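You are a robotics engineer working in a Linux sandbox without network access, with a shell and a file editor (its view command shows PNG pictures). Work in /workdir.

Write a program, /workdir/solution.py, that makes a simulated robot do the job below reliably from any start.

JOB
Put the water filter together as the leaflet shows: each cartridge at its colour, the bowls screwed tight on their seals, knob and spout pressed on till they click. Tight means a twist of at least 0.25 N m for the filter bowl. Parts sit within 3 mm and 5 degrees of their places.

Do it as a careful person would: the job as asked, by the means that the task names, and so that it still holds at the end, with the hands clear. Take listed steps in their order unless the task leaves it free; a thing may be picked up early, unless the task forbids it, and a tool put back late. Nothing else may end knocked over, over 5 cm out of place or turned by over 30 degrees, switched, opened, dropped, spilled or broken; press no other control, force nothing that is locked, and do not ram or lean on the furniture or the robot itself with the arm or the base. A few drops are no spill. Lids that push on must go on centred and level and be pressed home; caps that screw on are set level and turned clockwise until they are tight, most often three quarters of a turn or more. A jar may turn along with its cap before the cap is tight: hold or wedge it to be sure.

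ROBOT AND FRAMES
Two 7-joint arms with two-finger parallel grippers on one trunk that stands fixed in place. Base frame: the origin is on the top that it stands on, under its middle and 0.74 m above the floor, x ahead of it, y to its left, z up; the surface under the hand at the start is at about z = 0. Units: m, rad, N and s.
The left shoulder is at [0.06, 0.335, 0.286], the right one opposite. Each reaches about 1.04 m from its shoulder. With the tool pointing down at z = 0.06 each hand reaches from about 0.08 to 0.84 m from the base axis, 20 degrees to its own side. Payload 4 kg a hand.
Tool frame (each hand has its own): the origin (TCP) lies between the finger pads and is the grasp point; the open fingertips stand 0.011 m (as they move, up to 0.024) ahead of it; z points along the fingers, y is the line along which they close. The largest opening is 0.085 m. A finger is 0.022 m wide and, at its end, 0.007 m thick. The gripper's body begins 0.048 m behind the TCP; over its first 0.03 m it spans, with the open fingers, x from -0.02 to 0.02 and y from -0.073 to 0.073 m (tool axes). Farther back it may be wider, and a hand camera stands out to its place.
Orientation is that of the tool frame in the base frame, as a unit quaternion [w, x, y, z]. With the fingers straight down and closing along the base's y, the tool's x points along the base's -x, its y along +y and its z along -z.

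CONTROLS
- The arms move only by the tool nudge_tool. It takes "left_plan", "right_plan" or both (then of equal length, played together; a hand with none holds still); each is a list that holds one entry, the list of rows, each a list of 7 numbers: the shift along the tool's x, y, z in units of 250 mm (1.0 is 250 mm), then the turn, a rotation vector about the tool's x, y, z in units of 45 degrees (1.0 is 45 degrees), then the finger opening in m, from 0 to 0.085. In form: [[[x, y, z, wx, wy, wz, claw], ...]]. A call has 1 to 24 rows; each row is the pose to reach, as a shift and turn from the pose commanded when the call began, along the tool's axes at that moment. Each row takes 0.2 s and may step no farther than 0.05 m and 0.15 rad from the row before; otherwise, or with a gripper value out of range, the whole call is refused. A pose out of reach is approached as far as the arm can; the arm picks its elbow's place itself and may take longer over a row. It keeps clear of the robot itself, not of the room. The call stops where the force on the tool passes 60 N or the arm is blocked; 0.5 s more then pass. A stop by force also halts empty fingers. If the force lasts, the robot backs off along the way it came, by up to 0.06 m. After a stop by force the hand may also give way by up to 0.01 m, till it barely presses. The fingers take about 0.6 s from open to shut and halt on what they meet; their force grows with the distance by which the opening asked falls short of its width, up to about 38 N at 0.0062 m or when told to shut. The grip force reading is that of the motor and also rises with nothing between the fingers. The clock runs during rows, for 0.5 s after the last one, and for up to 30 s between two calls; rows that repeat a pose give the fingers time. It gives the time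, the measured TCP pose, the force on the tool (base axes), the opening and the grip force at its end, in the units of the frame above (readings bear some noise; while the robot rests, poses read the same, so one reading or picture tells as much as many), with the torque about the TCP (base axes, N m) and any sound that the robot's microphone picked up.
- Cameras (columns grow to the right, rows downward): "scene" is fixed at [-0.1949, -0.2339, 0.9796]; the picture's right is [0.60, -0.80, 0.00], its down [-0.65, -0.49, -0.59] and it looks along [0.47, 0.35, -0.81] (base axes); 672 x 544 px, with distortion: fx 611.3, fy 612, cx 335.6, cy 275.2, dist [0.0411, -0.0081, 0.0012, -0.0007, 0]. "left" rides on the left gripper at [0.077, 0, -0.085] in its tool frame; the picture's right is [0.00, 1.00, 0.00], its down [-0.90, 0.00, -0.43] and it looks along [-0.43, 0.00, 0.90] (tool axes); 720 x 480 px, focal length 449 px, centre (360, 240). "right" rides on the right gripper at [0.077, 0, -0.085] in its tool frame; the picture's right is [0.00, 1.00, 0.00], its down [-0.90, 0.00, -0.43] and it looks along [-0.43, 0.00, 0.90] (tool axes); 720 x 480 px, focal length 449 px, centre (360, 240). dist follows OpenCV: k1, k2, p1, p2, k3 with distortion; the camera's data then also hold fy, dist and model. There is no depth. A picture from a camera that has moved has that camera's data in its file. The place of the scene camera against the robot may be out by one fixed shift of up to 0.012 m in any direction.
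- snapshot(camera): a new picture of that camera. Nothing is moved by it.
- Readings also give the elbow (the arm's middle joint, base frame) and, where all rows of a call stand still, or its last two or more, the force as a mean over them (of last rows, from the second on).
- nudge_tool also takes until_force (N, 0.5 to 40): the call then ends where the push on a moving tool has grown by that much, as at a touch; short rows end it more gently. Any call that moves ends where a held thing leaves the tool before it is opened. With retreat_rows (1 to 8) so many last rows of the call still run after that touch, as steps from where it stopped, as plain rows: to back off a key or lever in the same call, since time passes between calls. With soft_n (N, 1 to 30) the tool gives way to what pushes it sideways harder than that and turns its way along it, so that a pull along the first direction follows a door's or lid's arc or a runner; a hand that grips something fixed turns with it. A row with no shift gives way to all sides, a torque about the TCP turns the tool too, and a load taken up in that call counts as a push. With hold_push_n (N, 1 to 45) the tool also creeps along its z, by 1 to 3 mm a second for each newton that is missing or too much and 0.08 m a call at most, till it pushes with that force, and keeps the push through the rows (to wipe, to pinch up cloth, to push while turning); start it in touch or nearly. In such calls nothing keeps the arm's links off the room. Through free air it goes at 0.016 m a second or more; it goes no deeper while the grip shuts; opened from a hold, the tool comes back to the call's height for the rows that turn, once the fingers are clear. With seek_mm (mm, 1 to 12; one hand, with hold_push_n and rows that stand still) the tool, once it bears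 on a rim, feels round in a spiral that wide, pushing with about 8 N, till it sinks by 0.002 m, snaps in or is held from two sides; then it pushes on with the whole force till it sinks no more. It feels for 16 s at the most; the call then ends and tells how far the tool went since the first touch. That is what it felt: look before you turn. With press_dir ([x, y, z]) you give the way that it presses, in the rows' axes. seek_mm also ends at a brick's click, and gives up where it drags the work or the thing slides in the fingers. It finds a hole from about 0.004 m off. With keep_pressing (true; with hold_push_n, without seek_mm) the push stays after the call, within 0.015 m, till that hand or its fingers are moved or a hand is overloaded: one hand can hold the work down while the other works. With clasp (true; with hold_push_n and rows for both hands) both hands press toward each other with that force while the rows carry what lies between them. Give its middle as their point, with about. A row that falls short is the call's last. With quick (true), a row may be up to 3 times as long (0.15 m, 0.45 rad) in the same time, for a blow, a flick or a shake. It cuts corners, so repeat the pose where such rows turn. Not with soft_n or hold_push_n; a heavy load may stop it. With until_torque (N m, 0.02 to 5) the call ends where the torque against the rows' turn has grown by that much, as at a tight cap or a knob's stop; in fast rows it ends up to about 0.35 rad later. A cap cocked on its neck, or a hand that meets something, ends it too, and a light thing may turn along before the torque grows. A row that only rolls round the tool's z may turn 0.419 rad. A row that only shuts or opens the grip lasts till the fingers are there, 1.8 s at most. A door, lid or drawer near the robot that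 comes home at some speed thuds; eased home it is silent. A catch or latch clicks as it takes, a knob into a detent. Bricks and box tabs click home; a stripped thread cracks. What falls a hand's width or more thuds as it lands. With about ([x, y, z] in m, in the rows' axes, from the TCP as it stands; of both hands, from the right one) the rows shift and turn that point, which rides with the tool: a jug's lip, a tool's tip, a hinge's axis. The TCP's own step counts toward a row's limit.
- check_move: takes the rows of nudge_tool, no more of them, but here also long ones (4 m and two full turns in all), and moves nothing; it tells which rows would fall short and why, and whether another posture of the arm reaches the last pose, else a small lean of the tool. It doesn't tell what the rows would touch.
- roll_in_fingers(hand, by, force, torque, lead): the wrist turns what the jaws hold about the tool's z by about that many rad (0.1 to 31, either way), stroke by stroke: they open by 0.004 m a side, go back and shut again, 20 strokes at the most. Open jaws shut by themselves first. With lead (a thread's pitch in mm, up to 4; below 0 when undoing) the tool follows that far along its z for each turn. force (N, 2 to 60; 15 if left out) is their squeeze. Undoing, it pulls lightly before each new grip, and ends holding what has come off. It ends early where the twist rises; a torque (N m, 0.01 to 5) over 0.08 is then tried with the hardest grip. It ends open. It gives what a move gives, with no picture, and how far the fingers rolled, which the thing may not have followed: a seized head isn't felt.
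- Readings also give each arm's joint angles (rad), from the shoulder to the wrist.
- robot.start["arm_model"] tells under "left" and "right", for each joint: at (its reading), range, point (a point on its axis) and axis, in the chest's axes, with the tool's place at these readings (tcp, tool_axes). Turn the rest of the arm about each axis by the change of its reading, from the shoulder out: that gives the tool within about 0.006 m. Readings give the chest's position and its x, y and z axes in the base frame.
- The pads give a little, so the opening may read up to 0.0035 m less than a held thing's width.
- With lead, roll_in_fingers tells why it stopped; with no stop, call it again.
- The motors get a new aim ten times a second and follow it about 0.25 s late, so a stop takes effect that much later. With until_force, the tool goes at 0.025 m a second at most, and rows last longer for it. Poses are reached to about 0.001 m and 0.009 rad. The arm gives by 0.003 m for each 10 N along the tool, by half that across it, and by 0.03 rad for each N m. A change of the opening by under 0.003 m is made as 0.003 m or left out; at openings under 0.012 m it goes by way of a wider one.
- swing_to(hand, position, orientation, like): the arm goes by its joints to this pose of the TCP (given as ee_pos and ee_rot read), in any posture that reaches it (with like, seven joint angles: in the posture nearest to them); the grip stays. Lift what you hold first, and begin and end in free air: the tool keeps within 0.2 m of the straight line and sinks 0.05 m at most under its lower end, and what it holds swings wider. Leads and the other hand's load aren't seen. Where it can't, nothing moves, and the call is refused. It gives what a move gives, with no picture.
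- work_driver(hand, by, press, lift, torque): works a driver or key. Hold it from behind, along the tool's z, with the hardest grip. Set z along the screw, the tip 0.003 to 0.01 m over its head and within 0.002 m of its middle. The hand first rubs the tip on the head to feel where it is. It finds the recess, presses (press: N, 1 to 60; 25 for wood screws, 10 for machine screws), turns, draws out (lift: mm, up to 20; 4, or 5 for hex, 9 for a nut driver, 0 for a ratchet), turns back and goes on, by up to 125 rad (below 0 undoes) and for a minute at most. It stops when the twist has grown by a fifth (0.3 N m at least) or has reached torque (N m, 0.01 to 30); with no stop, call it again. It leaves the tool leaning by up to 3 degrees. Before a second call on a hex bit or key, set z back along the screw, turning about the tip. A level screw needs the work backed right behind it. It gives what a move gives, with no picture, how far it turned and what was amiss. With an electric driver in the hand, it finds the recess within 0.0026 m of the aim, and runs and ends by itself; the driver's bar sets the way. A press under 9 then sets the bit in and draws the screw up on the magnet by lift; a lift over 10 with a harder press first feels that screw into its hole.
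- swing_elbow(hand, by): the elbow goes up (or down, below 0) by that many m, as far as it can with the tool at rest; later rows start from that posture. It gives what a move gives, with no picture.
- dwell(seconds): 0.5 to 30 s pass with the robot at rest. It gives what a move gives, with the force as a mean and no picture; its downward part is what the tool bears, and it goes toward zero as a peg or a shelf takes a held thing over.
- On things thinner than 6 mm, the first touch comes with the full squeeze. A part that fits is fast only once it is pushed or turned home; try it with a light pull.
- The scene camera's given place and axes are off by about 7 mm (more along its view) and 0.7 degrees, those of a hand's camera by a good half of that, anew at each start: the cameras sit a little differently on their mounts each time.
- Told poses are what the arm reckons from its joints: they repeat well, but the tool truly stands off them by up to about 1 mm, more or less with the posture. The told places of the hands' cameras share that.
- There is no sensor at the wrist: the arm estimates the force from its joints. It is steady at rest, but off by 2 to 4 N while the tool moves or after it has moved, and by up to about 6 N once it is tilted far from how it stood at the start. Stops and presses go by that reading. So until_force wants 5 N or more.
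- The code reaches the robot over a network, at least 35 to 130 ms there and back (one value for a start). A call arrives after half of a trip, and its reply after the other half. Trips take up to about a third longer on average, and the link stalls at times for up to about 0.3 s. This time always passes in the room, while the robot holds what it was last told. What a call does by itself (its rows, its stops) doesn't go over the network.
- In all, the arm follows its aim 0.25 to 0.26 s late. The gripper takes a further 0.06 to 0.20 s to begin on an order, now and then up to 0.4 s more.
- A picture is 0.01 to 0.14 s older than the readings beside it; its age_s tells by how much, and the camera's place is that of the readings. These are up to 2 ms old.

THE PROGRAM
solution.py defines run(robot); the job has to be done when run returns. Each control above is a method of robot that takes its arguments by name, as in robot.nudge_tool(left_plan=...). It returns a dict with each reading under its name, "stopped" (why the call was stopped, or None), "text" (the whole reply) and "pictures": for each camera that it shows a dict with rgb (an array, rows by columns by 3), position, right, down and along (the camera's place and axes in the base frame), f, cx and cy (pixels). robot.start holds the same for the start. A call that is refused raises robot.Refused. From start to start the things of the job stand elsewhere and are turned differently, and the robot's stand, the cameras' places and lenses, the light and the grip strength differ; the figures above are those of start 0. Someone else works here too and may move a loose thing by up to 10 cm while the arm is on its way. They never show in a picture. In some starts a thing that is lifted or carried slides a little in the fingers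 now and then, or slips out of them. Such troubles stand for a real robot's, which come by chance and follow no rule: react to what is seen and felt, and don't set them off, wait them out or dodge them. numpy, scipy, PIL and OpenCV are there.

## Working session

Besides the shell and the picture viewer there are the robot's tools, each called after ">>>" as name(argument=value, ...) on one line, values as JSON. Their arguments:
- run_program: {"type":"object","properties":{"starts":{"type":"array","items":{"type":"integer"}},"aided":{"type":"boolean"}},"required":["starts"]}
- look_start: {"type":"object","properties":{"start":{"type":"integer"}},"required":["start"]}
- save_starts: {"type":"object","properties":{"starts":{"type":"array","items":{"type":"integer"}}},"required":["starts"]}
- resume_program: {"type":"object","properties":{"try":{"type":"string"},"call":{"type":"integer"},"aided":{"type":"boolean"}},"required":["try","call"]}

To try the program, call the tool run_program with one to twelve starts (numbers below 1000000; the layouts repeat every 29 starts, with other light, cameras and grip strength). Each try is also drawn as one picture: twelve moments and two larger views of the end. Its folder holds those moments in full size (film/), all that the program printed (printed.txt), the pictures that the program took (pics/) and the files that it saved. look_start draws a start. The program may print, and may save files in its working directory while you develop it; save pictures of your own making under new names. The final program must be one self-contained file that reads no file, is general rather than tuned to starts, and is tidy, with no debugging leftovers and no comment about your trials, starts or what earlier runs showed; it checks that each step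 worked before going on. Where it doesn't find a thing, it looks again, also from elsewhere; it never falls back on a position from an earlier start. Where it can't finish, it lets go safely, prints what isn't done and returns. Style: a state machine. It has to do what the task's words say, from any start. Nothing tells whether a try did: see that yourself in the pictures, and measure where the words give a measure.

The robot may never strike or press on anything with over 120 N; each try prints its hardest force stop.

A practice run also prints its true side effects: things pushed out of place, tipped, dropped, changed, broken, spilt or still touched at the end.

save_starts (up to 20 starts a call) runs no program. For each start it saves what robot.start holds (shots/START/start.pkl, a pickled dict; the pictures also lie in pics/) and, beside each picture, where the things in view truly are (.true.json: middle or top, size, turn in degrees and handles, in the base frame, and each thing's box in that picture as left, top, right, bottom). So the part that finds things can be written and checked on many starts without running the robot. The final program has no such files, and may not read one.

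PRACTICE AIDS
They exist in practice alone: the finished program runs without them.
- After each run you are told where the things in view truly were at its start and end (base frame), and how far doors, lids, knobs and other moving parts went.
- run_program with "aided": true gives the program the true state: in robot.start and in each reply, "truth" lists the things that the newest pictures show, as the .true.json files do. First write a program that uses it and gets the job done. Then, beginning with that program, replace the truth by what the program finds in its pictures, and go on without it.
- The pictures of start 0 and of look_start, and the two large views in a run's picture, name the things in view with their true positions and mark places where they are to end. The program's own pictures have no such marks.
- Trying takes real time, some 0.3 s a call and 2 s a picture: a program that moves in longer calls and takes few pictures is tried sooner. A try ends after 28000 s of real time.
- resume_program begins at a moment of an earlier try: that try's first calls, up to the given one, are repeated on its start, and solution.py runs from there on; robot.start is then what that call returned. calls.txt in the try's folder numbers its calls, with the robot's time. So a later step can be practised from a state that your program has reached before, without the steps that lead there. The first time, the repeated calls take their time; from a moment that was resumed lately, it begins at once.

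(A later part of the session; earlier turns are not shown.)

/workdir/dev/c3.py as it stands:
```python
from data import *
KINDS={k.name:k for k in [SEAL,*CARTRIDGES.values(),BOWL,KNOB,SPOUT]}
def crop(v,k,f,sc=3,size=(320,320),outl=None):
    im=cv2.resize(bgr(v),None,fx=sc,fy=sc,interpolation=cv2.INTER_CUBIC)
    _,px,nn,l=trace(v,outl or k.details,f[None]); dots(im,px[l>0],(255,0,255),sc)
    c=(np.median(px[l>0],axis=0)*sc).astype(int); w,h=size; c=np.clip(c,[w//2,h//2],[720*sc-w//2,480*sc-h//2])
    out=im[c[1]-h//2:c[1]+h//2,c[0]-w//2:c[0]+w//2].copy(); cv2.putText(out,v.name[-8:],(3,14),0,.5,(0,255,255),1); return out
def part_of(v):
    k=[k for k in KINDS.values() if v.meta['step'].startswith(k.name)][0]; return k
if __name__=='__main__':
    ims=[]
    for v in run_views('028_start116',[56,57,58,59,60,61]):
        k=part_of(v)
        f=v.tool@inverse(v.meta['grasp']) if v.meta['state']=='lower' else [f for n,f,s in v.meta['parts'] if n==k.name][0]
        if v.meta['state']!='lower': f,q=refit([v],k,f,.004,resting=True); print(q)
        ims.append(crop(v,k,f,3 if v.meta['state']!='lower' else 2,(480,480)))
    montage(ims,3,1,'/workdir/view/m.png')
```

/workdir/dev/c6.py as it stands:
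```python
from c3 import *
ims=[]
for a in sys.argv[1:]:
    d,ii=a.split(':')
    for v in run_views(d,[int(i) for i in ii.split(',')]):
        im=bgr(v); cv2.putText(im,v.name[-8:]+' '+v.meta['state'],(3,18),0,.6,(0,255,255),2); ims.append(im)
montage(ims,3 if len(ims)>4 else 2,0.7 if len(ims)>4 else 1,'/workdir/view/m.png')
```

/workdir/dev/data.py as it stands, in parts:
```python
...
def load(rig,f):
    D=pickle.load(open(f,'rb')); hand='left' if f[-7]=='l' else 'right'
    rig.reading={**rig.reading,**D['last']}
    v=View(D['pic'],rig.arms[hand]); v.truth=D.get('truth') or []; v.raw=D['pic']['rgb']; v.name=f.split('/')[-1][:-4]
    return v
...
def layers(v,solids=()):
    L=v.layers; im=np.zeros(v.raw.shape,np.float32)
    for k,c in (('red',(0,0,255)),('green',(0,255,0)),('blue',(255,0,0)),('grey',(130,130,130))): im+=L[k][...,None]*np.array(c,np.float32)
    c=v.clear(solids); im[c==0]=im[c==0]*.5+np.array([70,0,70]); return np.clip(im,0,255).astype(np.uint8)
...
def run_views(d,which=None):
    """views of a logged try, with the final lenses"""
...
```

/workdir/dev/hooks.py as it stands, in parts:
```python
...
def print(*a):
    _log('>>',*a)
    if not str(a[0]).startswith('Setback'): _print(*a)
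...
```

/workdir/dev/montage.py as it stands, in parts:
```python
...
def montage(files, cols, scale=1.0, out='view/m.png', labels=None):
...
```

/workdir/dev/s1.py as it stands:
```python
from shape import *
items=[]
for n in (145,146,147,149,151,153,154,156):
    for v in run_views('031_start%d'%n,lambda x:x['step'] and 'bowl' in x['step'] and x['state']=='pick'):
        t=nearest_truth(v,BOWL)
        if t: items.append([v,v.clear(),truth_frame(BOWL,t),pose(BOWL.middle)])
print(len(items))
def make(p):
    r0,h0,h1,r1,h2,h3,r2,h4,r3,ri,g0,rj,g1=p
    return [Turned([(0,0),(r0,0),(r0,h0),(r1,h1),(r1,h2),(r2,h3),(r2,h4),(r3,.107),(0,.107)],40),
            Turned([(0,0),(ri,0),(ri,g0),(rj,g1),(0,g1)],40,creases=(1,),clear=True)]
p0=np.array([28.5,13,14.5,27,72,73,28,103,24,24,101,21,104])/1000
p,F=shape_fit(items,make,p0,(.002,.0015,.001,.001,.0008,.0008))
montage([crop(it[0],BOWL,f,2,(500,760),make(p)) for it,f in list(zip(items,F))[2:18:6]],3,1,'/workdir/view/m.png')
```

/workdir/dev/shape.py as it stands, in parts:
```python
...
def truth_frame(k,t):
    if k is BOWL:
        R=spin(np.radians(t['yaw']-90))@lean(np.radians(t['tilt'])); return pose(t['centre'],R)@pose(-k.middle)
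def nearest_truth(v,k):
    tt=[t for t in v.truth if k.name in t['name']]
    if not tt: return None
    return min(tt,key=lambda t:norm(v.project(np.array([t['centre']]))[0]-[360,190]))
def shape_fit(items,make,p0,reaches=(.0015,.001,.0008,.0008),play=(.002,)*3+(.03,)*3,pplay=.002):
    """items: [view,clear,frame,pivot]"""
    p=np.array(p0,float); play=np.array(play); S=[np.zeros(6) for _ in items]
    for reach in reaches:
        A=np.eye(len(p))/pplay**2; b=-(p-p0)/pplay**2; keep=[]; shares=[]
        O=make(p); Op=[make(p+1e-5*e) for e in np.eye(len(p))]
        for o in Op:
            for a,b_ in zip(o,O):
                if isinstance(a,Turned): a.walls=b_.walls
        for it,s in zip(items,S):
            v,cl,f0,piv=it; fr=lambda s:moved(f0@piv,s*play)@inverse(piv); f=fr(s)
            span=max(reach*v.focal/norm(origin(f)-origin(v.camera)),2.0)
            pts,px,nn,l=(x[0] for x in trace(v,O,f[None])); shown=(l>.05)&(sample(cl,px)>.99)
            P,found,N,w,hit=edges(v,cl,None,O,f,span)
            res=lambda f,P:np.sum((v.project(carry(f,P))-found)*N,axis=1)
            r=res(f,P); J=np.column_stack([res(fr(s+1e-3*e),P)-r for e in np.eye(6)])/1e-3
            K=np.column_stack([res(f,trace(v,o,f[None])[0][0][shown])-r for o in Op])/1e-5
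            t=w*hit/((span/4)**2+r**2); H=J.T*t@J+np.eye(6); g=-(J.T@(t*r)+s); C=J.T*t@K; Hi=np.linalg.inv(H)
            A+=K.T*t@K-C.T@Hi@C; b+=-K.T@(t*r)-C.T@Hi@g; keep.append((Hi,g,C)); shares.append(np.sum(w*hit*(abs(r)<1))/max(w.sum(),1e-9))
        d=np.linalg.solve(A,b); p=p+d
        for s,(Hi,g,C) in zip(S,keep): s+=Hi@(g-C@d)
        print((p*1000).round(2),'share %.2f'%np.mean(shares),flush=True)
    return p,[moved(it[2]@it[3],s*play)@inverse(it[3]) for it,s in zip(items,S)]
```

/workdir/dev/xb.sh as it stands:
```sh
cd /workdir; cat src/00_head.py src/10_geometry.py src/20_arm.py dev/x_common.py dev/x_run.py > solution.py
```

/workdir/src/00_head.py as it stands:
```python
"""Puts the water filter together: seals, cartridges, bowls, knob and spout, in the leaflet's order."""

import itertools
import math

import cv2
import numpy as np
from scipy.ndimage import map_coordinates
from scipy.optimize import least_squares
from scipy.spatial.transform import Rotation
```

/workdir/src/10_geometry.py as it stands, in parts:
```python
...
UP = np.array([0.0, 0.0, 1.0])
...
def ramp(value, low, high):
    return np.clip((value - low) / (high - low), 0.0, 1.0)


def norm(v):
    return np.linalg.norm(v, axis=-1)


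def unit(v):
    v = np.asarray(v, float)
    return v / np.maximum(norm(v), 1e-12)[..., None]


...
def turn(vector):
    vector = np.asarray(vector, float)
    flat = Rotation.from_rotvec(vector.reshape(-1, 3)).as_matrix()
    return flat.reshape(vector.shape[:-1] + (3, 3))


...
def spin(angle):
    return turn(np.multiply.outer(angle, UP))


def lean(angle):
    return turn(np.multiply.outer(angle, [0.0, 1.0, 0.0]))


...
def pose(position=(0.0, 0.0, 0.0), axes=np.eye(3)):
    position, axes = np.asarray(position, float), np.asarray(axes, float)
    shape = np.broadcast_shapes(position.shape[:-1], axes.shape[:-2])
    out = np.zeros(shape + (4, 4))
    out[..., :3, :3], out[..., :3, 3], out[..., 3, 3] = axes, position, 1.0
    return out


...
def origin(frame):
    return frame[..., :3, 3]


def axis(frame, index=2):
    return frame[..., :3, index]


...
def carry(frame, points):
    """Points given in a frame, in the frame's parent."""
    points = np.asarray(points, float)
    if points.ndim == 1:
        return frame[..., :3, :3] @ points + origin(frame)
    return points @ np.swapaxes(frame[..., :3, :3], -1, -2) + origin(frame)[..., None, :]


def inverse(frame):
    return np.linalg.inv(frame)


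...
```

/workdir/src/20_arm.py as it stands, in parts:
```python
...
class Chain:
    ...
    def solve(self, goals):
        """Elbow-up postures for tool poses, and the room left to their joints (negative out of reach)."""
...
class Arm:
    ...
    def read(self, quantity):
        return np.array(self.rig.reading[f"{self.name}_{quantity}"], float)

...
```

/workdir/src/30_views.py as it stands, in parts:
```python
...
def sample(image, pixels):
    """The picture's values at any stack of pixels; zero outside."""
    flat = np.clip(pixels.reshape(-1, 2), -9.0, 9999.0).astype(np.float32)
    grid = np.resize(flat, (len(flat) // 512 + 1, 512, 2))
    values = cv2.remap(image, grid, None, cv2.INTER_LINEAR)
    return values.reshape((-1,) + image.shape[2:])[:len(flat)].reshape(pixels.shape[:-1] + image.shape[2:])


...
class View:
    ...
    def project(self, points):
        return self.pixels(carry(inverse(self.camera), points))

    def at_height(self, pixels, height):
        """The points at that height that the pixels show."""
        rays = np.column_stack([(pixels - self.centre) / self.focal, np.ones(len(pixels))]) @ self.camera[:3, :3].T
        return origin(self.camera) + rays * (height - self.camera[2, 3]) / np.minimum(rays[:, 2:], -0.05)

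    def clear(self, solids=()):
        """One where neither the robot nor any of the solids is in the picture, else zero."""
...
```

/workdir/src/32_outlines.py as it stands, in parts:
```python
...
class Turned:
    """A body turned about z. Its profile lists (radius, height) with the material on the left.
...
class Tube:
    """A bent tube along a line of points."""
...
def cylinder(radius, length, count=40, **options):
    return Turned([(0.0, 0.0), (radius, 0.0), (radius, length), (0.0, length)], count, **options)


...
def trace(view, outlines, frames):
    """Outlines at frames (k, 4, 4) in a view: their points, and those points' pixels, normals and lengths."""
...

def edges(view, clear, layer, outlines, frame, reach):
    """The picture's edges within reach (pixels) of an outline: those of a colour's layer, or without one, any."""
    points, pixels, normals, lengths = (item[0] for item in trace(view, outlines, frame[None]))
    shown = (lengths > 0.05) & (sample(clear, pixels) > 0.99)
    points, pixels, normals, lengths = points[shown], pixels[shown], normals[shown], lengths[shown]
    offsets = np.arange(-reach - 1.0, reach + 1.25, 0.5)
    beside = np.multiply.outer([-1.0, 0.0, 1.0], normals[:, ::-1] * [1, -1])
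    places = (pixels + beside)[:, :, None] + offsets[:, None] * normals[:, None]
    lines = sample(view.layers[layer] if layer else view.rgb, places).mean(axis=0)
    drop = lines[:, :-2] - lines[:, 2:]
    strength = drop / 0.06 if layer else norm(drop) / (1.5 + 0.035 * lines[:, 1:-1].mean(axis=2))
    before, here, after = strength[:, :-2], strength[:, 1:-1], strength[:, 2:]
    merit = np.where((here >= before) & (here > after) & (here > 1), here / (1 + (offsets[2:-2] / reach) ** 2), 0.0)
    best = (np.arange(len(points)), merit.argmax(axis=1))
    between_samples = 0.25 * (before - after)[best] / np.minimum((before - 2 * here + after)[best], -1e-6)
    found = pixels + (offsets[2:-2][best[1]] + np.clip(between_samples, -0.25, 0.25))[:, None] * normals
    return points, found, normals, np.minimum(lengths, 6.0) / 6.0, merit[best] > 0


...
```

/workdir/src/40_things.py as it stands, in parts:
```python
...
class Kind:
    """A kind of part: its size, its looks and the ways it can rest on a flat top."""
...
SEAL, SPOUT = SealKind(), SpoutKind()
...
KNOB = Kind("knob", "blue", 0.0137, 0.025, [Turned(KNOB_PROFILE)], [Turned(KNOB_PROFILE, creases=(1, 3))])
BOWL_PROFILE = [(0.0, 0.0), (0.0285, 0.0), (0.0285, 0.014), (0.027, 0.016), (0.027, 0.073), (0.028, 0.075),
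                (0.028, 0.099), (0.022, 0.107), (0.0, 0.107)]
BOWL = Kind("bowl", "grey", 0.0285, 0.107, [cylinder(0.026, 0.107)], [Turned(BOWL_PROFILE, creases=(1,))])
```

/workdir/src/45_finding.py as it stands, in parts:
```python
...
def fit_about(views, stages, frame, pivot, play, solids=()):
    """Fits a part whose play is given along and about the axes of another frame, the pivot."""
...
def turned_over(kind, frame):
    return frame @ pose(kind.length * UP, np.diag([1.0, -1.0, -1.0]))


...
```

View /workdir/view/m.png

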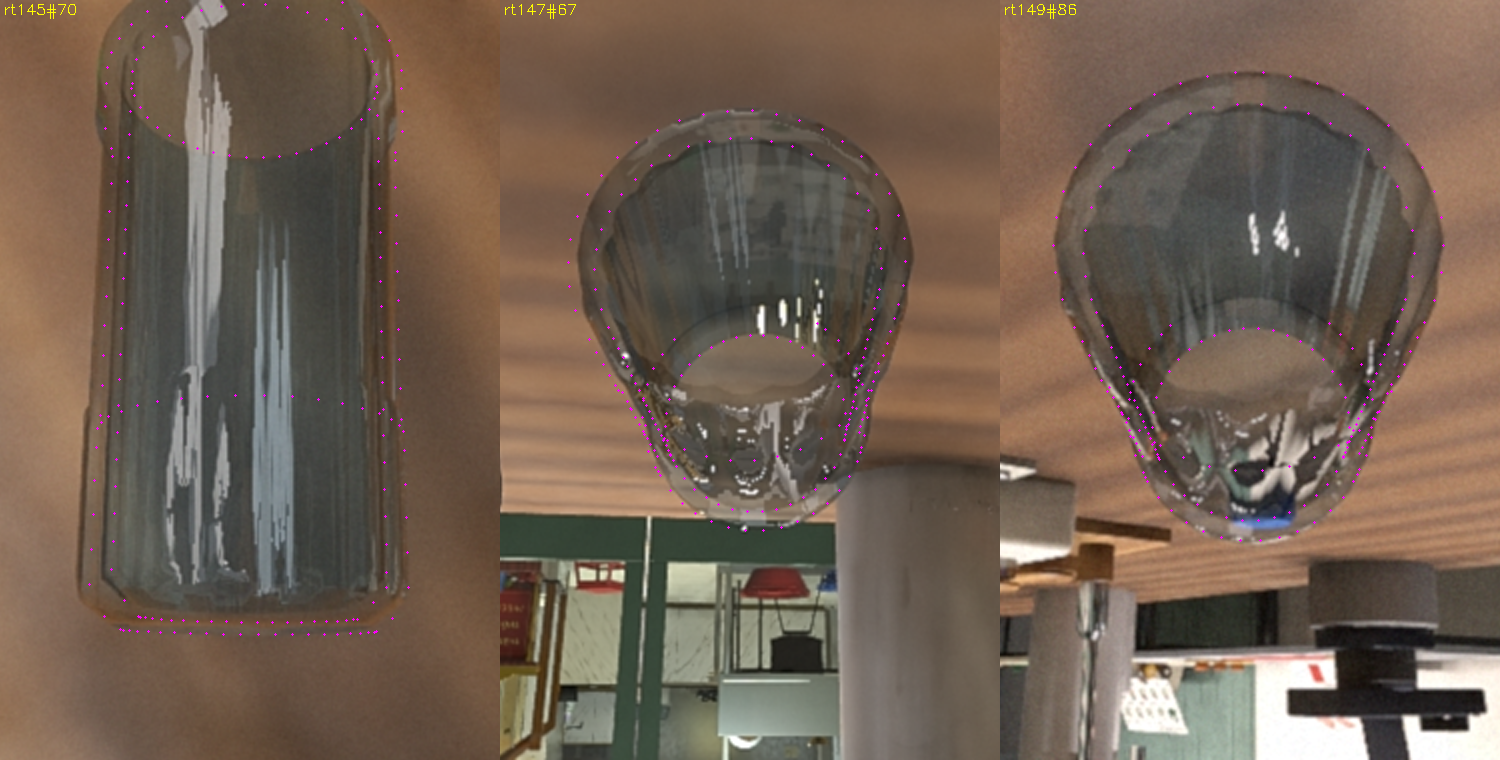

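```bash
cd /workdir && python - <<'E'
p='src/32_outlines.py'; s=open(p).read()
a=s.index('def edges('); 
new='''class Sighting:
    """The edges of a view within reach of an outline: those of a colour's layer, or without one, any."""

    def __init__(self, view, clear, layer, outlines, frame, reach):
        points, pixels, normals, lengths = (item[0] for item in trace(view, outlines, frame[None]))
        shown = (lengths > 0.05) & (sample(clear, pixels) > 0.99)
        self.view, self.points, self.pixels, self.normals = view, points[shown], pixels[shown], normals[shown]
        self.weights = np.minimum(lengths[shown], 6.0) / 6.0
        self.span = max(reach * view.focal / np.median(norm(carry(frame, points) - origin(view.camera))), 2.0)
        count = round(2 * min(self.span, 60.0))
        offsets = np.arange(-count - 2, count + 3) / 2
        beside = np.multiply.outer([-1.0, 0.0, 1.0], self.normals[:, ::-1] * [1, -1])
        places = (self.pixels + beside)[:, :, None] + offsets[:, None] * self.normals[:, None]
        lines = sample(view.layers[layer] if layer else view.rgb, places).mean(axis=0)
        drop = lines[:, :-2] - lines[:, 2:]
        strength = drop / 0.06 if layer else norm(drop) / (1.5 + 0.035 * lines[:, 1:-1].mean(axis=2))
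        before, here, after = strength[:, :-2], strength[:, 1:-1], strength[:, 2:]
        self.peaks = np.where((here >= before) & (here > after), here, 0.0).astype(np.float32)
        between_samples = 0.25 * (before - after) / np.minimum(before - 2 * here + after, -1e-6)
        self.offsets = offsets[2:-2] + np.clip(between_samples, -0.25, 0.25)

    def shifts(self, frame):
        """How far each point of the outline moves outward, in pixels, when it is put at that frame."""
        return np.sum((self.view.project(carry(frame, self.points)) - self.pixels) * self.normals, axis=1)

    def strongest(self):
        """For each point, the offset of the likeliest edge, and whether there is one."""
        merit = self.peaks * (self.peaks > 1) / (1 + (self.offsets / self.span) ** 2)
        best = (np.arange(len(merit)), merit.argmax(axis=1))
        return self.offsets[best], merit[best] > 0

    def votes(self, shifts, blur):
        """How much of the outline lies on edges for each row of shifts, give or take that many pixels."""
        spread = gaussian_filter1d(ramp(self.peaks, 0.6, 2.0), 2 * blur, axis=1, mode="constant") * 5 * blur
        table = np.pad(np.tanh(1.3 * spread), ((0, 0), (1, 1))) * self.weights[:, None].astype(np.float32)
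        columns = np.clip(2 * shifts + table.shape[1] / 2, 0, table.shape[1] - 1).astype(np.int32)
        return table.ravel()[columns + np.arange(len(table), dtype=np.int32) * table.shape[1]].sum(axis=1)


def moved(frame, change):
    """The frame shifted and turned by six numbers along its own axes."""
    return frame @ pose(change[:3], turn(change[3:]))


def hunt(sightings, slopes, state):
    """The step from a state that lays most of the outlines on edges: a swarm of tries that draws ever closer."""
    weight = sum(sighting.weights.sum() for sighting in sightings)
    stiffness = sum(slope.T * sighting.weights @ slope / sighting.span ** 2 for sighting, slope in zip(sightings, slopes))
    chance, steps = np.random.default_rng(0), np.zeros((1, len(state)))
    for width in (0.45, 0.2, 0.12, 0.07, 0.04):
        spread = np.linalg.cholesky(np.linalg.inv(stiffness / weight * len(state) / (2 * width) ** 2 + np.eye(len(state)) / (2 * width)))
        tries = np.resize(steps, (2000, len(state))) + chance.normal(size=(2000, len(state))) @ spread.T
        steps = np.vstack([steps, tries]).astype(np.float32)
        merit = sum(sighting.votes(steps @ slope.T.astype(np.float32), max(0.4 * width * sighting.span, 0.8))
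                    for sighting, slope in zip(sightings, slopes))
        steps = steps[np.argsort(0.01 * weight * np.sum((state + steps) ** 2, axis=1) - merit)[:60]]
    return steps[0]


def fit(views, stages, frame, play, solids=(), calibrate=False):
    """Lays outlines on the edges of views. Play says how far the frame may be off along and about its own axes.

    Each stage is outlines, a layer (or None) and a reach in m. Returns the frame and the share of the outline in
    sight that lies on an edge. With calibrate, the way the camera sits on its mount is fitted as well.
    """
    arm, clears = views[0].arm, [view.clear(solids) for view in views]
    play = np.append(play, [0.006] * 3 + [0.01] * 3 if calibrate else [0.0] * 6)
    basis, lens, state, share = np.diag(play)[:, play > 0], arm.lens, np.zeros(np.count_nonzero(play)), 0.0

    def placed(values):
        change = basis @ values
        arm.lens = moved(lens, change[6:])
        return moved(frame, change[:6])

    def shifts(values):
        current = placed(values)
        return np.concatenate([sighting.shifts(current) for sighting in sightings])

    def slopes():
        return np.column_stack([shifts(state + 1e-3 * step) for step in np.eye(len(state))]) / 1e-3 - shifts(state)[:, None] / 1e-3

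    for outlines, layer, reach in stages:
        sightings = [Sighting(view, clear, layer, outlines, placed(state), reach) for view, clear in zip(views, clears)]
        sizes = [len(sighting.points) for sighting in sightings]
        offsets, hits = (np.concatenate(items) for items in zip(*(sighting.strongest() for sighting in sightings)))
        if hits.sum() < 8:
            return placed(0 * state), 0.0
        if layer is None and reach > 0.002:
            state = state + hunt(sightings, np.split(slopes(), np.cumsum(sizes)[:-1]), state)
            continue
        weights = np.concatenate([sighting.weights for sighting in sightings])
        scale = np.repeat([sighting.span for sighting in sightings], sizes) / 4
        for _ in range(5):
            miss, slope = shifts(state) - offsets, slopes()
            trust = weights * hits / (scale ** 2 + miss ** 2)
            state = state - np.linalg.solve(slope.T * trust @ slope + np.eye(len(state)), slope.T @ (trust * miss) + state)
        share = np.sum(weights * hits * (np.abs(shifts(state) - offsets) < 2.5 * scale)) / weights.sum()
    return placed(state), share

'''
s=s[:a]+new
open(p,'w').write(s)
p='src/00_head.py'; s=open(p).read(); s=s.replace("import map_coordinates","import gaussian_filter1d").replace("from scipy.optimize import least_squares\n",""); open(p,'w').write(s)
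p='dev/shape.py'; s=open(p).read()
s=s.replace("P,found,N,w,hit=edges(v,cl,None,O,f,span)","Q=Sighting(v,cl,None,O,f,reach); off,hit=Q.strongest(); P,N,w,span=Q.points,Q.normals,Q.weights,Q.span; found=Q.pixels+off[:,None]*N")
open(p,'w').write(s)
p='dev/s1.py'; s=open(p).read()
s=s.replace("p,F=shape_fit","p0=np.array([29,12,14.5,27.5,72,73,28.05,102.5,22.5,24.4,99.5,19.6,104.5])/1000\nt0=time.time()\nfor it in items: it[2]=fit_about([it[0]],[(make(p0),None,.004),(make(p0),None,.001)],it[2],it[2]@it[3],[.002]*3+[.03]*2+[0])[0]\nprint((time.time()-t0)/len(items))\np,F=shape_fit").replace("(.002,.0015,.001,.001,.0008,.0008)","(.001,.001,.001,.0008,.0008,.0008)")
open(p,'w').write(s)
E
python dev/s1.py
```

```text
28
0.018838465213775635
[ 29.18  11.1   14.86  27.57  72.    72.62  28.1  102.45  22.43  24.45
  99.17  19.25 104.54] share 0.70
[ 29.26  10.61  15.11  27.59  72.    72.37  28.11 102.4   22.4   24.47
  98.96  18.91 104.58] share 0.71
[ 29.3   10.41  15.01  27.6   72.    72.2   28.12 102.38  22.4   24.49
  98.89  18.65 104.61] share 0.73
[ 29.31  10.32  15.01  27.6   72.    72.13  28.13 102.37  22.39  24.49
  98.88  18.53 104.61] share 0.73
[ 29.32  10.26  15.05  27.61  72.    72.06  28.13 102.37  22.37  24.49
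  98.88  18.44 104.62] share 0.72
[ 29.33  10.21  15.07  27.61  72.    71.98  28.13 102.37  22.38  24.5
  98.88  18.38 104.62] share 0.71
```

View /workdir/view/m.png

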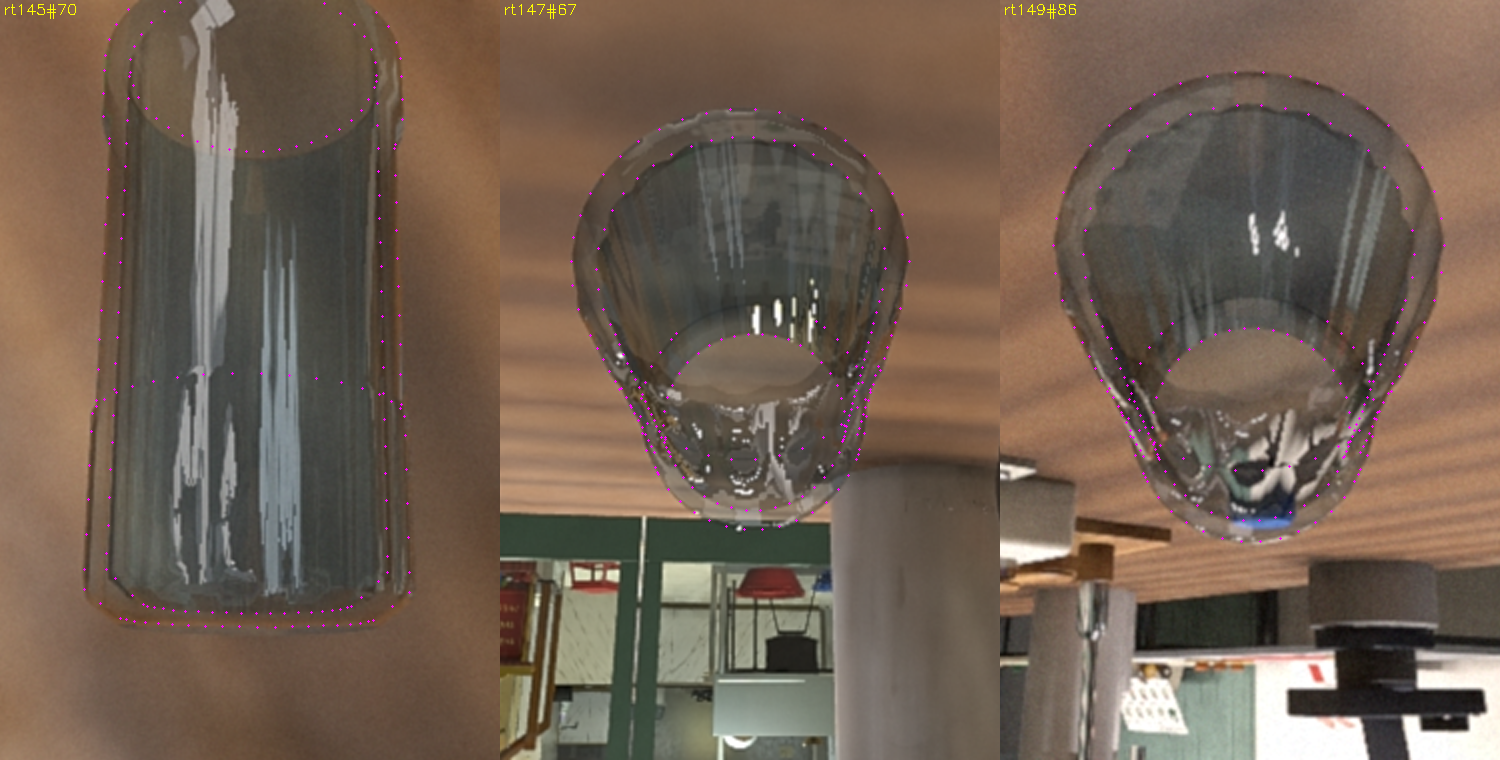

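```bash
cd /workdir && python - <<'E'
p='dev/s1.py'; s=open(p).read()
s=s.replace("rj,g1=p","rj,g1,L=p").replace("(r3,.107),(0,.107)","(r3,L),(0,L)").replace("p0=np.array([29,12,14.5,27.5,72,73,28.05,102.5,22.5,24.4,99.5,19.6,104.5])","p0=np.array([29,11,14.5,27.5,72,74,28.05,102.5,22.5,24.4,99.5,19,104.5,107.5])").replace("(.001,.001,.001,.0008,.0008,.0008)","(.0012,.001,.001,.001,.001,.0008,.0008,.0008),play=(.0004,)*3+(.01,)*3")
s=s.replace("x['state']=='pick'","(x['state']=='pick' or x['state']=='examine' and n<149)")
s=s.replace("for it in items: it[2]=","T=[it[2] for it in items]\nfor it in items: it[2]=")
s+="D=np.array([carry(inverse(t),carry(f,BOWL.middle))-BOWL.middle for t,f in zip(T,F)])*1000; print(np.median(D,axis=0),D.std(axis=0)); print(np.median([(carry(f,BOWL.middle)-carry(t,BOWL.middle))@unit(carry(t,BOWL.middle)-origin(it[0].camera)) for t,f,it in zip(T,F,items)]))"
open(p,'w').write(s)
E
python dev/s1.py | tail -4
```

```text
[ 29.22  10.23  15.45  27.55  72.    72.69  28.13 102.54  22.49  24.45
  99.16  19.01 103.87 107.12] share 0.79
[ 0.81563347 -0.05727513 -0.19213636] [0.75327166 0.88604134 0.92596349]
0.0008759763909973545
```

```bash
cd /workdir && python - <<'E'
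p='src/40_things.py'; s=open(p).read()
a=s.index('BOWL_PROFILE =')
s=s[:a]+'''BOWL_OUTSIDE = Turned([(0.0, 0.0), (0.029, 0.0), (0.029, 0.012), (0.0275, 0.015), (0.0275, 0.072), (0.0281, 0.074),
                       (0.0281, 0.1025), (0.0225, 0.107), (0.0, 0.107)])
BOWL_INSIDE = Turned([(0.0, 0.0), (0.0244, 0.0), (0.0244, 0.099), (0.019, 0.104), (0.0, 0.104)], creases=(1,), clear=True)
BOWL = Kind("bowl", "grey", 0.0285, 0.107, [cylinder(0.026, 0.107)], [BOWL_OUTSIDE, BOWL_INSIDE])

'''
open(p,'w').write(s)
E
cat > dev/s2.py <<'E'
from shape import *
k=BOWL
def er(f,t):
    T=truth_frame(k,t); d=(carry(f,k.middle)-t['centre'])*1000; return d,np.degrees(np.arccos(np.clip(axis(f)@axis(T),-1,1)))
R=[]
for d in ['031_start%d'%n for n in (145,146,147,149,151,153,154,156)]+['030_start116','030_start119']:
    prev=None
    for v in run_views(d,lambda x:x['step'] and 'bowl' in x['step'] and x['state']=='examine'):
        if prev is None or prev.index!=v.index-1: prev=v; continue
        vs=[prev,v]; prev=None; t=nearest_truth(v,k)
        fs=[f for n,f,s in v.meta['parts'] if n=='bowl' and f is not None]
        if not t or not fs: continue
        f0=min(fs,key=lambda f:norm(carry(f,k.middle)-t['centre'])); out=[]
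        for f in (f0,turned_over(k,f0)):
            st=[(k.outline,'grey',.006),(k.details,None,.008),(k.details,None,.003),(k.details,None,.001)]
            f,q=fit_about(vs,st,f,pose(carry(f,k.middle)),[.006,.006,.001,.02,.02,.2]); out.append((*er(f,t),q))
        out.sort(key=lambda o:o[1]); R.append([*out[0][0],out[0][1],out[0][2],out[1][2]])
        if out[0][2]<out[1][2]+.12 or norm(out[0][0])>2.5: print(v.name,np.round(R[-1],2))
R=np.array(R); print(len(R),R.mean(0).round(2),R.std(0).round(2))
E
python dev/s2.py
```

```text
031_start146#55 [ 0.41 -0.5   0.58  0.82  0.76  0.69]
030_start116#36 [-5.12 -1.94 -0.19  2.46  0.7   0.91]
030_start119#24 [-0.92 -0.87 -2.27  0.97  0.81  0.67]
38 [-0.08 -0.26 -0.32  0.63  0.87  0.68] [1.08 0.94 0.75 0.39 0.05 0.05]
```

```bash
cd /workdir && for n in 145 146 147 149 154 156; do echo == $n; awk '/examine \[spout/{p=1} p' runs/031_start$n/log.txt | grep -v swing | grep -E "err|feel|push|>>|#" | cut -c8-150 | awk '/push/{l=$0;next} {if(l){print l;l=""}; print}' | head -$([ $n = 156 ] && echo 40 || echo 0); done; python - <<'E'
import pickle
for n in (145,146,147,149,154,156):
    M=pickle.load(open('/workdir/runs/031_start%d/meta.pkl'%n,'rb'))
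    print(n,[(i,x['state'][:2]) for i,x in enumerate(M) if x['step']=='spout'])
E
```

```text
== 145
== 146
== 147
== 149
== 154
== 156
examine [spout] #82
   refit 2 share 0.66 moved 5.6 err [-2.5, -0.1, -5.7] tilt 3/2 yawerr 0
   err [-2.5, -0.1, -5.7] tilt 3/2 yawerr 0
plan  #84
pick  #84
   refit 1 share 0.52 moved 2.1 err [-1.3, -0.5, -5.7] tilt 3/2 yawerr -1
   feel short 1.1 z 132.9
bring  #85
lower  #85
   hand: expected err [-1.4, -0.1, 14.5] tilt 1/5 yawerr -0 fitted err [2.8, 0.5, 10.1] tilt 6/5 yawerr -0
   feel short 43.7 z 196.9
   hand: expected err [4.1, 0.8, 9.7] tilt 0/1 yawerr 0 fitted err [1.1, 1.1, 6.2] tilt 3/1 yawerr 0
   feel short 41.1 z 196.6
   hand: expected err [1.6, 0.1, 6.3] tilt 0/4 yawerr -0 fitted err [-0.8, 0.5, 4.2] tilt 3/4 yawerr -0
   feel short 40.3 z 196.0
>> Setback in lower: the spout does not go down into its place.
recover  #88
   feel short 20.9 z 140.2
search  #88
examine [spout] #89
   refit 2 share 0.62 moved 1.6 err [-1.6, 1.6, -3.1] tilt 89/93 yawerr 180
   err [-1.6, 1.6, -3.1] tilt 89/93 yawerr 180
plan  #91
pick  #91
   refit 1 share 0.48 moved 1.3 err [-0.7, 2.4, -3.1] tilt 89/93 yawerr 180
   feel short 1.2 z 25.8
bring  #92
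lower  #92
   hand: expected err [-0.6, 2.1, 1.0] tilt 0/4 yawerr -4 fitted err [-1.6, 7.8, -2.5] tilt 3/4 yawerr -4
   feel short 31.2 z 141.0
   hand: expected err [-3.1, 7.9, -2.1] tilt 0/1 yawerr -4 fitted err [-3.0, 6.6, 0.4] tilt 4/1 yawerr -4
   feel short 21.9 z 127.5
examine [spout] #94
   refit 2 share 0.70 moved 2.2 err [-2.6, 6.3, -3.4] tilt 2/1 yawerr -10
   err [-2.6, 6.3, -3.4] tilt 2/1 yawerr -10
plan  #96
pick  #96
   refit 1 share 0.61 moved 1.4 err [-0.7, 4.7, -3.4] tilt 2/1 yawerr -7
   feel short 0.6 z 161.1
bring  #97
145 [(82, 'ex'), (83, 'ex'), (84, 'pi'), (85, 'lo'), (86, 'ch')]
146 [(71, 'ex'), (72, 'ex'), (73, 'pi'), (74, 'lo'), (75, 'lo'), (76, 'lo'), (77, 'ch')]
147 [(88, 'ex'), (89, 'ex'), (90, 'pi'), (91, 'lo'), (92, 'lo'), (93, 'ch')]
149 [(93, 'ex'), (94, 'ex'), (95, 'pi'), (96, 'lo'), (97, 'ch')]
154 [(77, 'ex'), (78, 'ex'), (79, 'pi'), (80, 'lo'), (81, 'ch')]
156 [(82, 'ex'), (83, 'ex'), (84, 'pi'), (85, 'lo'), (86, 'lo'), (87, 'lo'), (88, 'se'), (89, 'ex'), (90, 'ex'), (91, 'pi'), (92, 'lo'), (93, 'lo'), (94, 'ex'), (95, 'ex'), (96, 'pi'), (97, 'lo'), (98, 'ch'), (99, 'ch'), (100, 'se')]
```

```bash
cd /workdir && python dev/c6.py 031_start156:82,85,89,92 031_start145:83,86
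```

```text
(no output)
```

View /workdir/view/m.png

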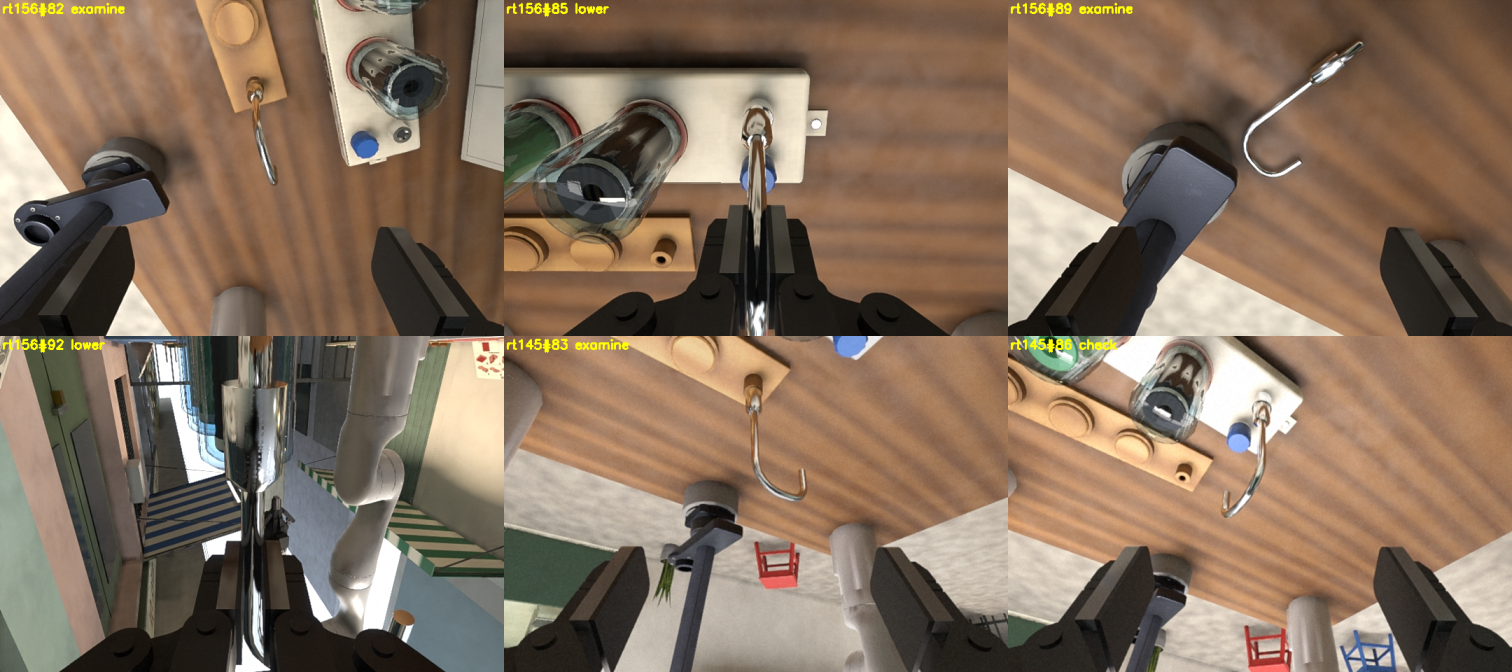

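```bash
cd /workdir && cat > dev/s3.py <<'E'
from shape import *
k=SPOUT; C=np.array([.0285,0,.0755])
def tf(v,t):
    if t['tilt']<10: R=spin(np.radians(t['yaw']-90))@lean(np.radians(1.9 if t['centre'][2]<.1 else 0))
    else: R=v.meta['parts'][-1][1][:3,:3]
    return pose(t['centre'],R)@pose(-C)
def make(p):
    r,h,R,out,rb,b0,b1,b2,rs=p; bend=np.linspace(0,np.pi,19)
    line=np.vstack([np.outer(np.linspace(b2+.002,h,12,endpoint=False),UP),np.column_stack([R*(1-np.cos(bend)),0*bend,h+R*np.sin(bend)]),[2*R,0,(out+h)/2],[2*R,0,out]])
    return [Tube(line,r),Turned([(0,b0),(rb,b0),(rb,b1),(r,b2)],16)]
if __name__=='__main__':
  items=[]
  for d in ['031_start%d'%n for n in (145,146,147,149,154,156)]+['030_start116','030_start118','030_start121']:
    for v in run_views(d,lambda x:x['step']=='spout' and x['state'] in('examine','check')):
        t=nearest_truth(v,k)
        if t and (t['tilt']<3 or v.index in(89,90)): items.append([v,v.clear(),tf(v,t),pose([.01,0,.08])])
  p0=np.array([4,116,31,106,8.5,20.5,44,50,4])/1000; T=[it[2] for it in items]; print(len(items))
  for rep in range(2):
    for it,t in zip(items,T): it[2]=fit_about([it[0]],[(make(p0),None,.003),(make(p0),None,.001)],t,t@it[3],[.001]*3+[.01]*3)[0]
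    p0,F=shape_fit(items,make,p0,(.0015,.001,.001),play=(.0005,)*3+(.008,)*3)
  D=np.array([carry(inverse(t),carry(f,C))-C for t,f in zip(T,F)])*1000; print(np.median(D,axis=0),D.std(axis=0))
  pick=[(it,f) for it,f in zip(items,F) if it[0].name[-6:] in('156#89','156#90','145#83','145#86','147#89','149#94')]
  montage([crop(it[0],k,f,3,(500,500),make(p0)) for it,f in pick],3,1,'/workdir/view/m.png')
E
python dev/s3.py
```

```text
30
[  3.88 116.22  30.91 106.     8.61  20.51  43.94  50.5    4.  ] share 0.72
[  3.81 116.26  30.87 106.     8.67  20.49  43.94  50.78   4.  ] share 0.73
[  3.77 116.25  30.84 106.     8.71  20.49  44.13  50.78   4.  ] share 0.73
[  3.72 116.38  30.79 106.     8.74  20.41  44.24  50.97   4.  ] share 0.73
[  3.69 116.39  30.77 106.     8.75  20.39  44.4   51.02   4.  ] share 0.74
[  3.68 116.39  30.75 106.     8.76  20.4   44.49  51.02   4.  ] share 0.74
[ 0.22501332  0.20818652 -0.03737048] [0.62889881 0.73509759 0.55918468]
```

View /workdir/view/m.png

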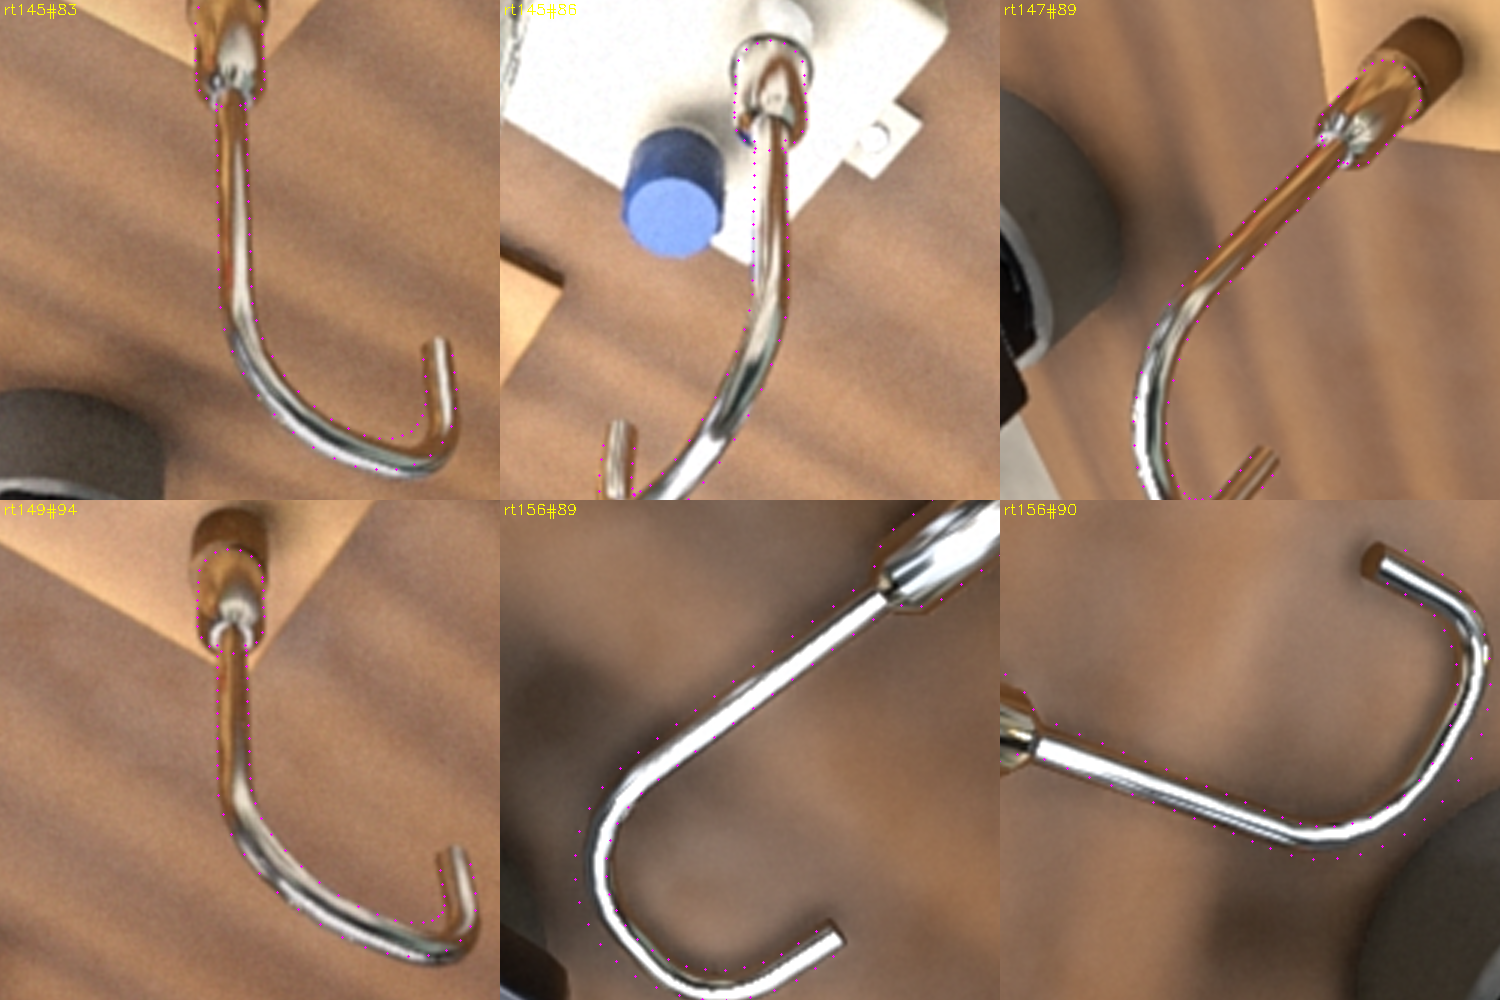

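```bash
cd /workdir && cat > dev/s4.py <<'E'
from s3 import *
from scipy.interpolate import CubicSpline
v=next(run_views('031_start156',[89])); m_=(v.raw.min(axis=2)>215).astype(np.uint8)
n,lab,st,ce=cv2.connectedComponentsWithStats(cv2.dilate(m_,np.ones((3,3),np.uint8)))
t=nearest_truth(v,k); print(t)
px=np.argwhere(m_>0)[:,::-1].astype(float); P=v.at_height(px,0.006); P=P[norm(P-t['centre'])<.095]
f=tf(v,t); Q=carry(inverse(f),P)[:,[0,2]]*1000
s=Q[(Q[:,1]>55)&(Q[:,1]<110)&(Q[:,0]<20)]; a,b=np.polyfit(s[:,1],s[:,0],1); print(a,b)
Q=(Q-[b,0])@np.array([[1,a],[-a,1]]); print('z range',Q[:,1].min(),Q[:,1].max())
ang=np.degrees(np.arctan2(Q[:,1]-116,31-Q[:,0]))%360
for A in range(0,230,10):
    s=Q[(abs(ang-A)<3)&(Q[:,1]>85)]
    if len(s): print(A,s.mean(0).round(1),end='; ')
print('outlet end',Q[Q[:,0]>50][:,1].min())
E
python dev/s4.py
```

```text
{'name': 'spout', 'centre': [0.116, -0.068, 0.008], 'size': [0.017, 0.074, 0.151], 'yaw': 165.0, 'tilt': 93, 'foot_top_z': [-0.005, 0.02]}
0.013332252063169313 -0.12450878167080255
z range 17.31564475705118 147.58900636632183
0 [ -0.5 117. ]; 10 [  0.3 121.3]; 20 [  1.7 126.5]; 30 [  3.9 131.8]; 40 [  6.9 136.2]; 50 [ 10.9 140.1]; 60 [ 15.5 143.3]; 70 [ 20.3 145.1]; 80 [ 25.8 146.4]; 90 [ 31.1 146.7]; 100 [ 36.6 146.7]; 110 [ 42.2 146.4]; 120 [ 47.7 144.8]; 130 [ 52.7 141.7]; 140 [ 56.4 137.4]; 150 [ 58.9 132.1]; 160 [ 60.  126.6]; 170 [ 60.2 121.2]; 180 [ 60.4 116.1]; 190 [ 60.4 110.9]; 200 [ 59.7 107. ]; outlet end 106.87638325396229
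```

```bash
cd /workdir && python - <<'E'
p='dev/s3.py'; s=open(p).read()
a=s.index('def make'); b=s.index("if __name__")
s=s[:a]+'''from scipy.interpolate import CubicSpline
V=np.array([(0,112),(.6,121),(4.2,131.8),(11.2,140.1),(20.6,145.1),(31,147),(42,146.8),(52.9,142),(59.6,132),(61.2,121),(61.4,104)])/1000
NV=unit(np.gradient(V,axis=0)[:,::-1]*[-1,1])
def verts(p): return V+np.append(0,p[5:])[:,None]*NV
def make(p):
    r,rb,b0,b1,b2=p[:5]; W=verts(p); W=CubicSpline(np.arange(len(W)),W)(np.arange(0,len(W)-.9,.5))
    line=np.vstack([np.outer(np.linspace(b2+.002,.112,12,endpoint=False),UP),np.column_stack([W[:,0],0*W[:,0],W[:,1]])])
    return [Tube(line,r),Turned([(0,b0),(rb,b0),(rb,b1),(r,b2)],16)]
'''+s[b:]
s=s.replace("p0=np.array([4,116,31,106,8.5,20.5,44,50,4])/1000","p0=np.array([3.8,8.6,20.5,44.5,51]+[0]*10)/1000").replace("(t['tilt']<3 or v.index in(89,90))","t['tilt']<3").replace("'156#89','156#90'","'146#72','154#81'").replace("crop(it[0],k,f,3,(500,500)","crop(it[0],k,f,2,(440,440)")
s+="  print((verts(p0)*1000).round(1).tolist())\n"
open(p,'w').write(s)
E
python dev/s3.py | tail -5
```

```text
  0.17 -0.9  -0.95] share 0.76
[ 3.63  8.77 20.78 45.73 50.32  0.33  0.46 -0.34 -0.15 -0.73 -0.71  0.07
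  0.17 -0.95 -1.01] share 0.76
[ 0.22237228  0.31161625 -0.26983967] [0.64133301 0.69997713 0.4126941 ]
[[0.0, 112.0], [0.3, 121.1], [3.8, 132.0], [11.4, 139.8], [20.6, 145.0], [31.1, 146.3], [41.8, 146.1], [52.9, 142.1], [59.8, 132.1], [60.2, 120.9], [60.4, 104.0]]
```

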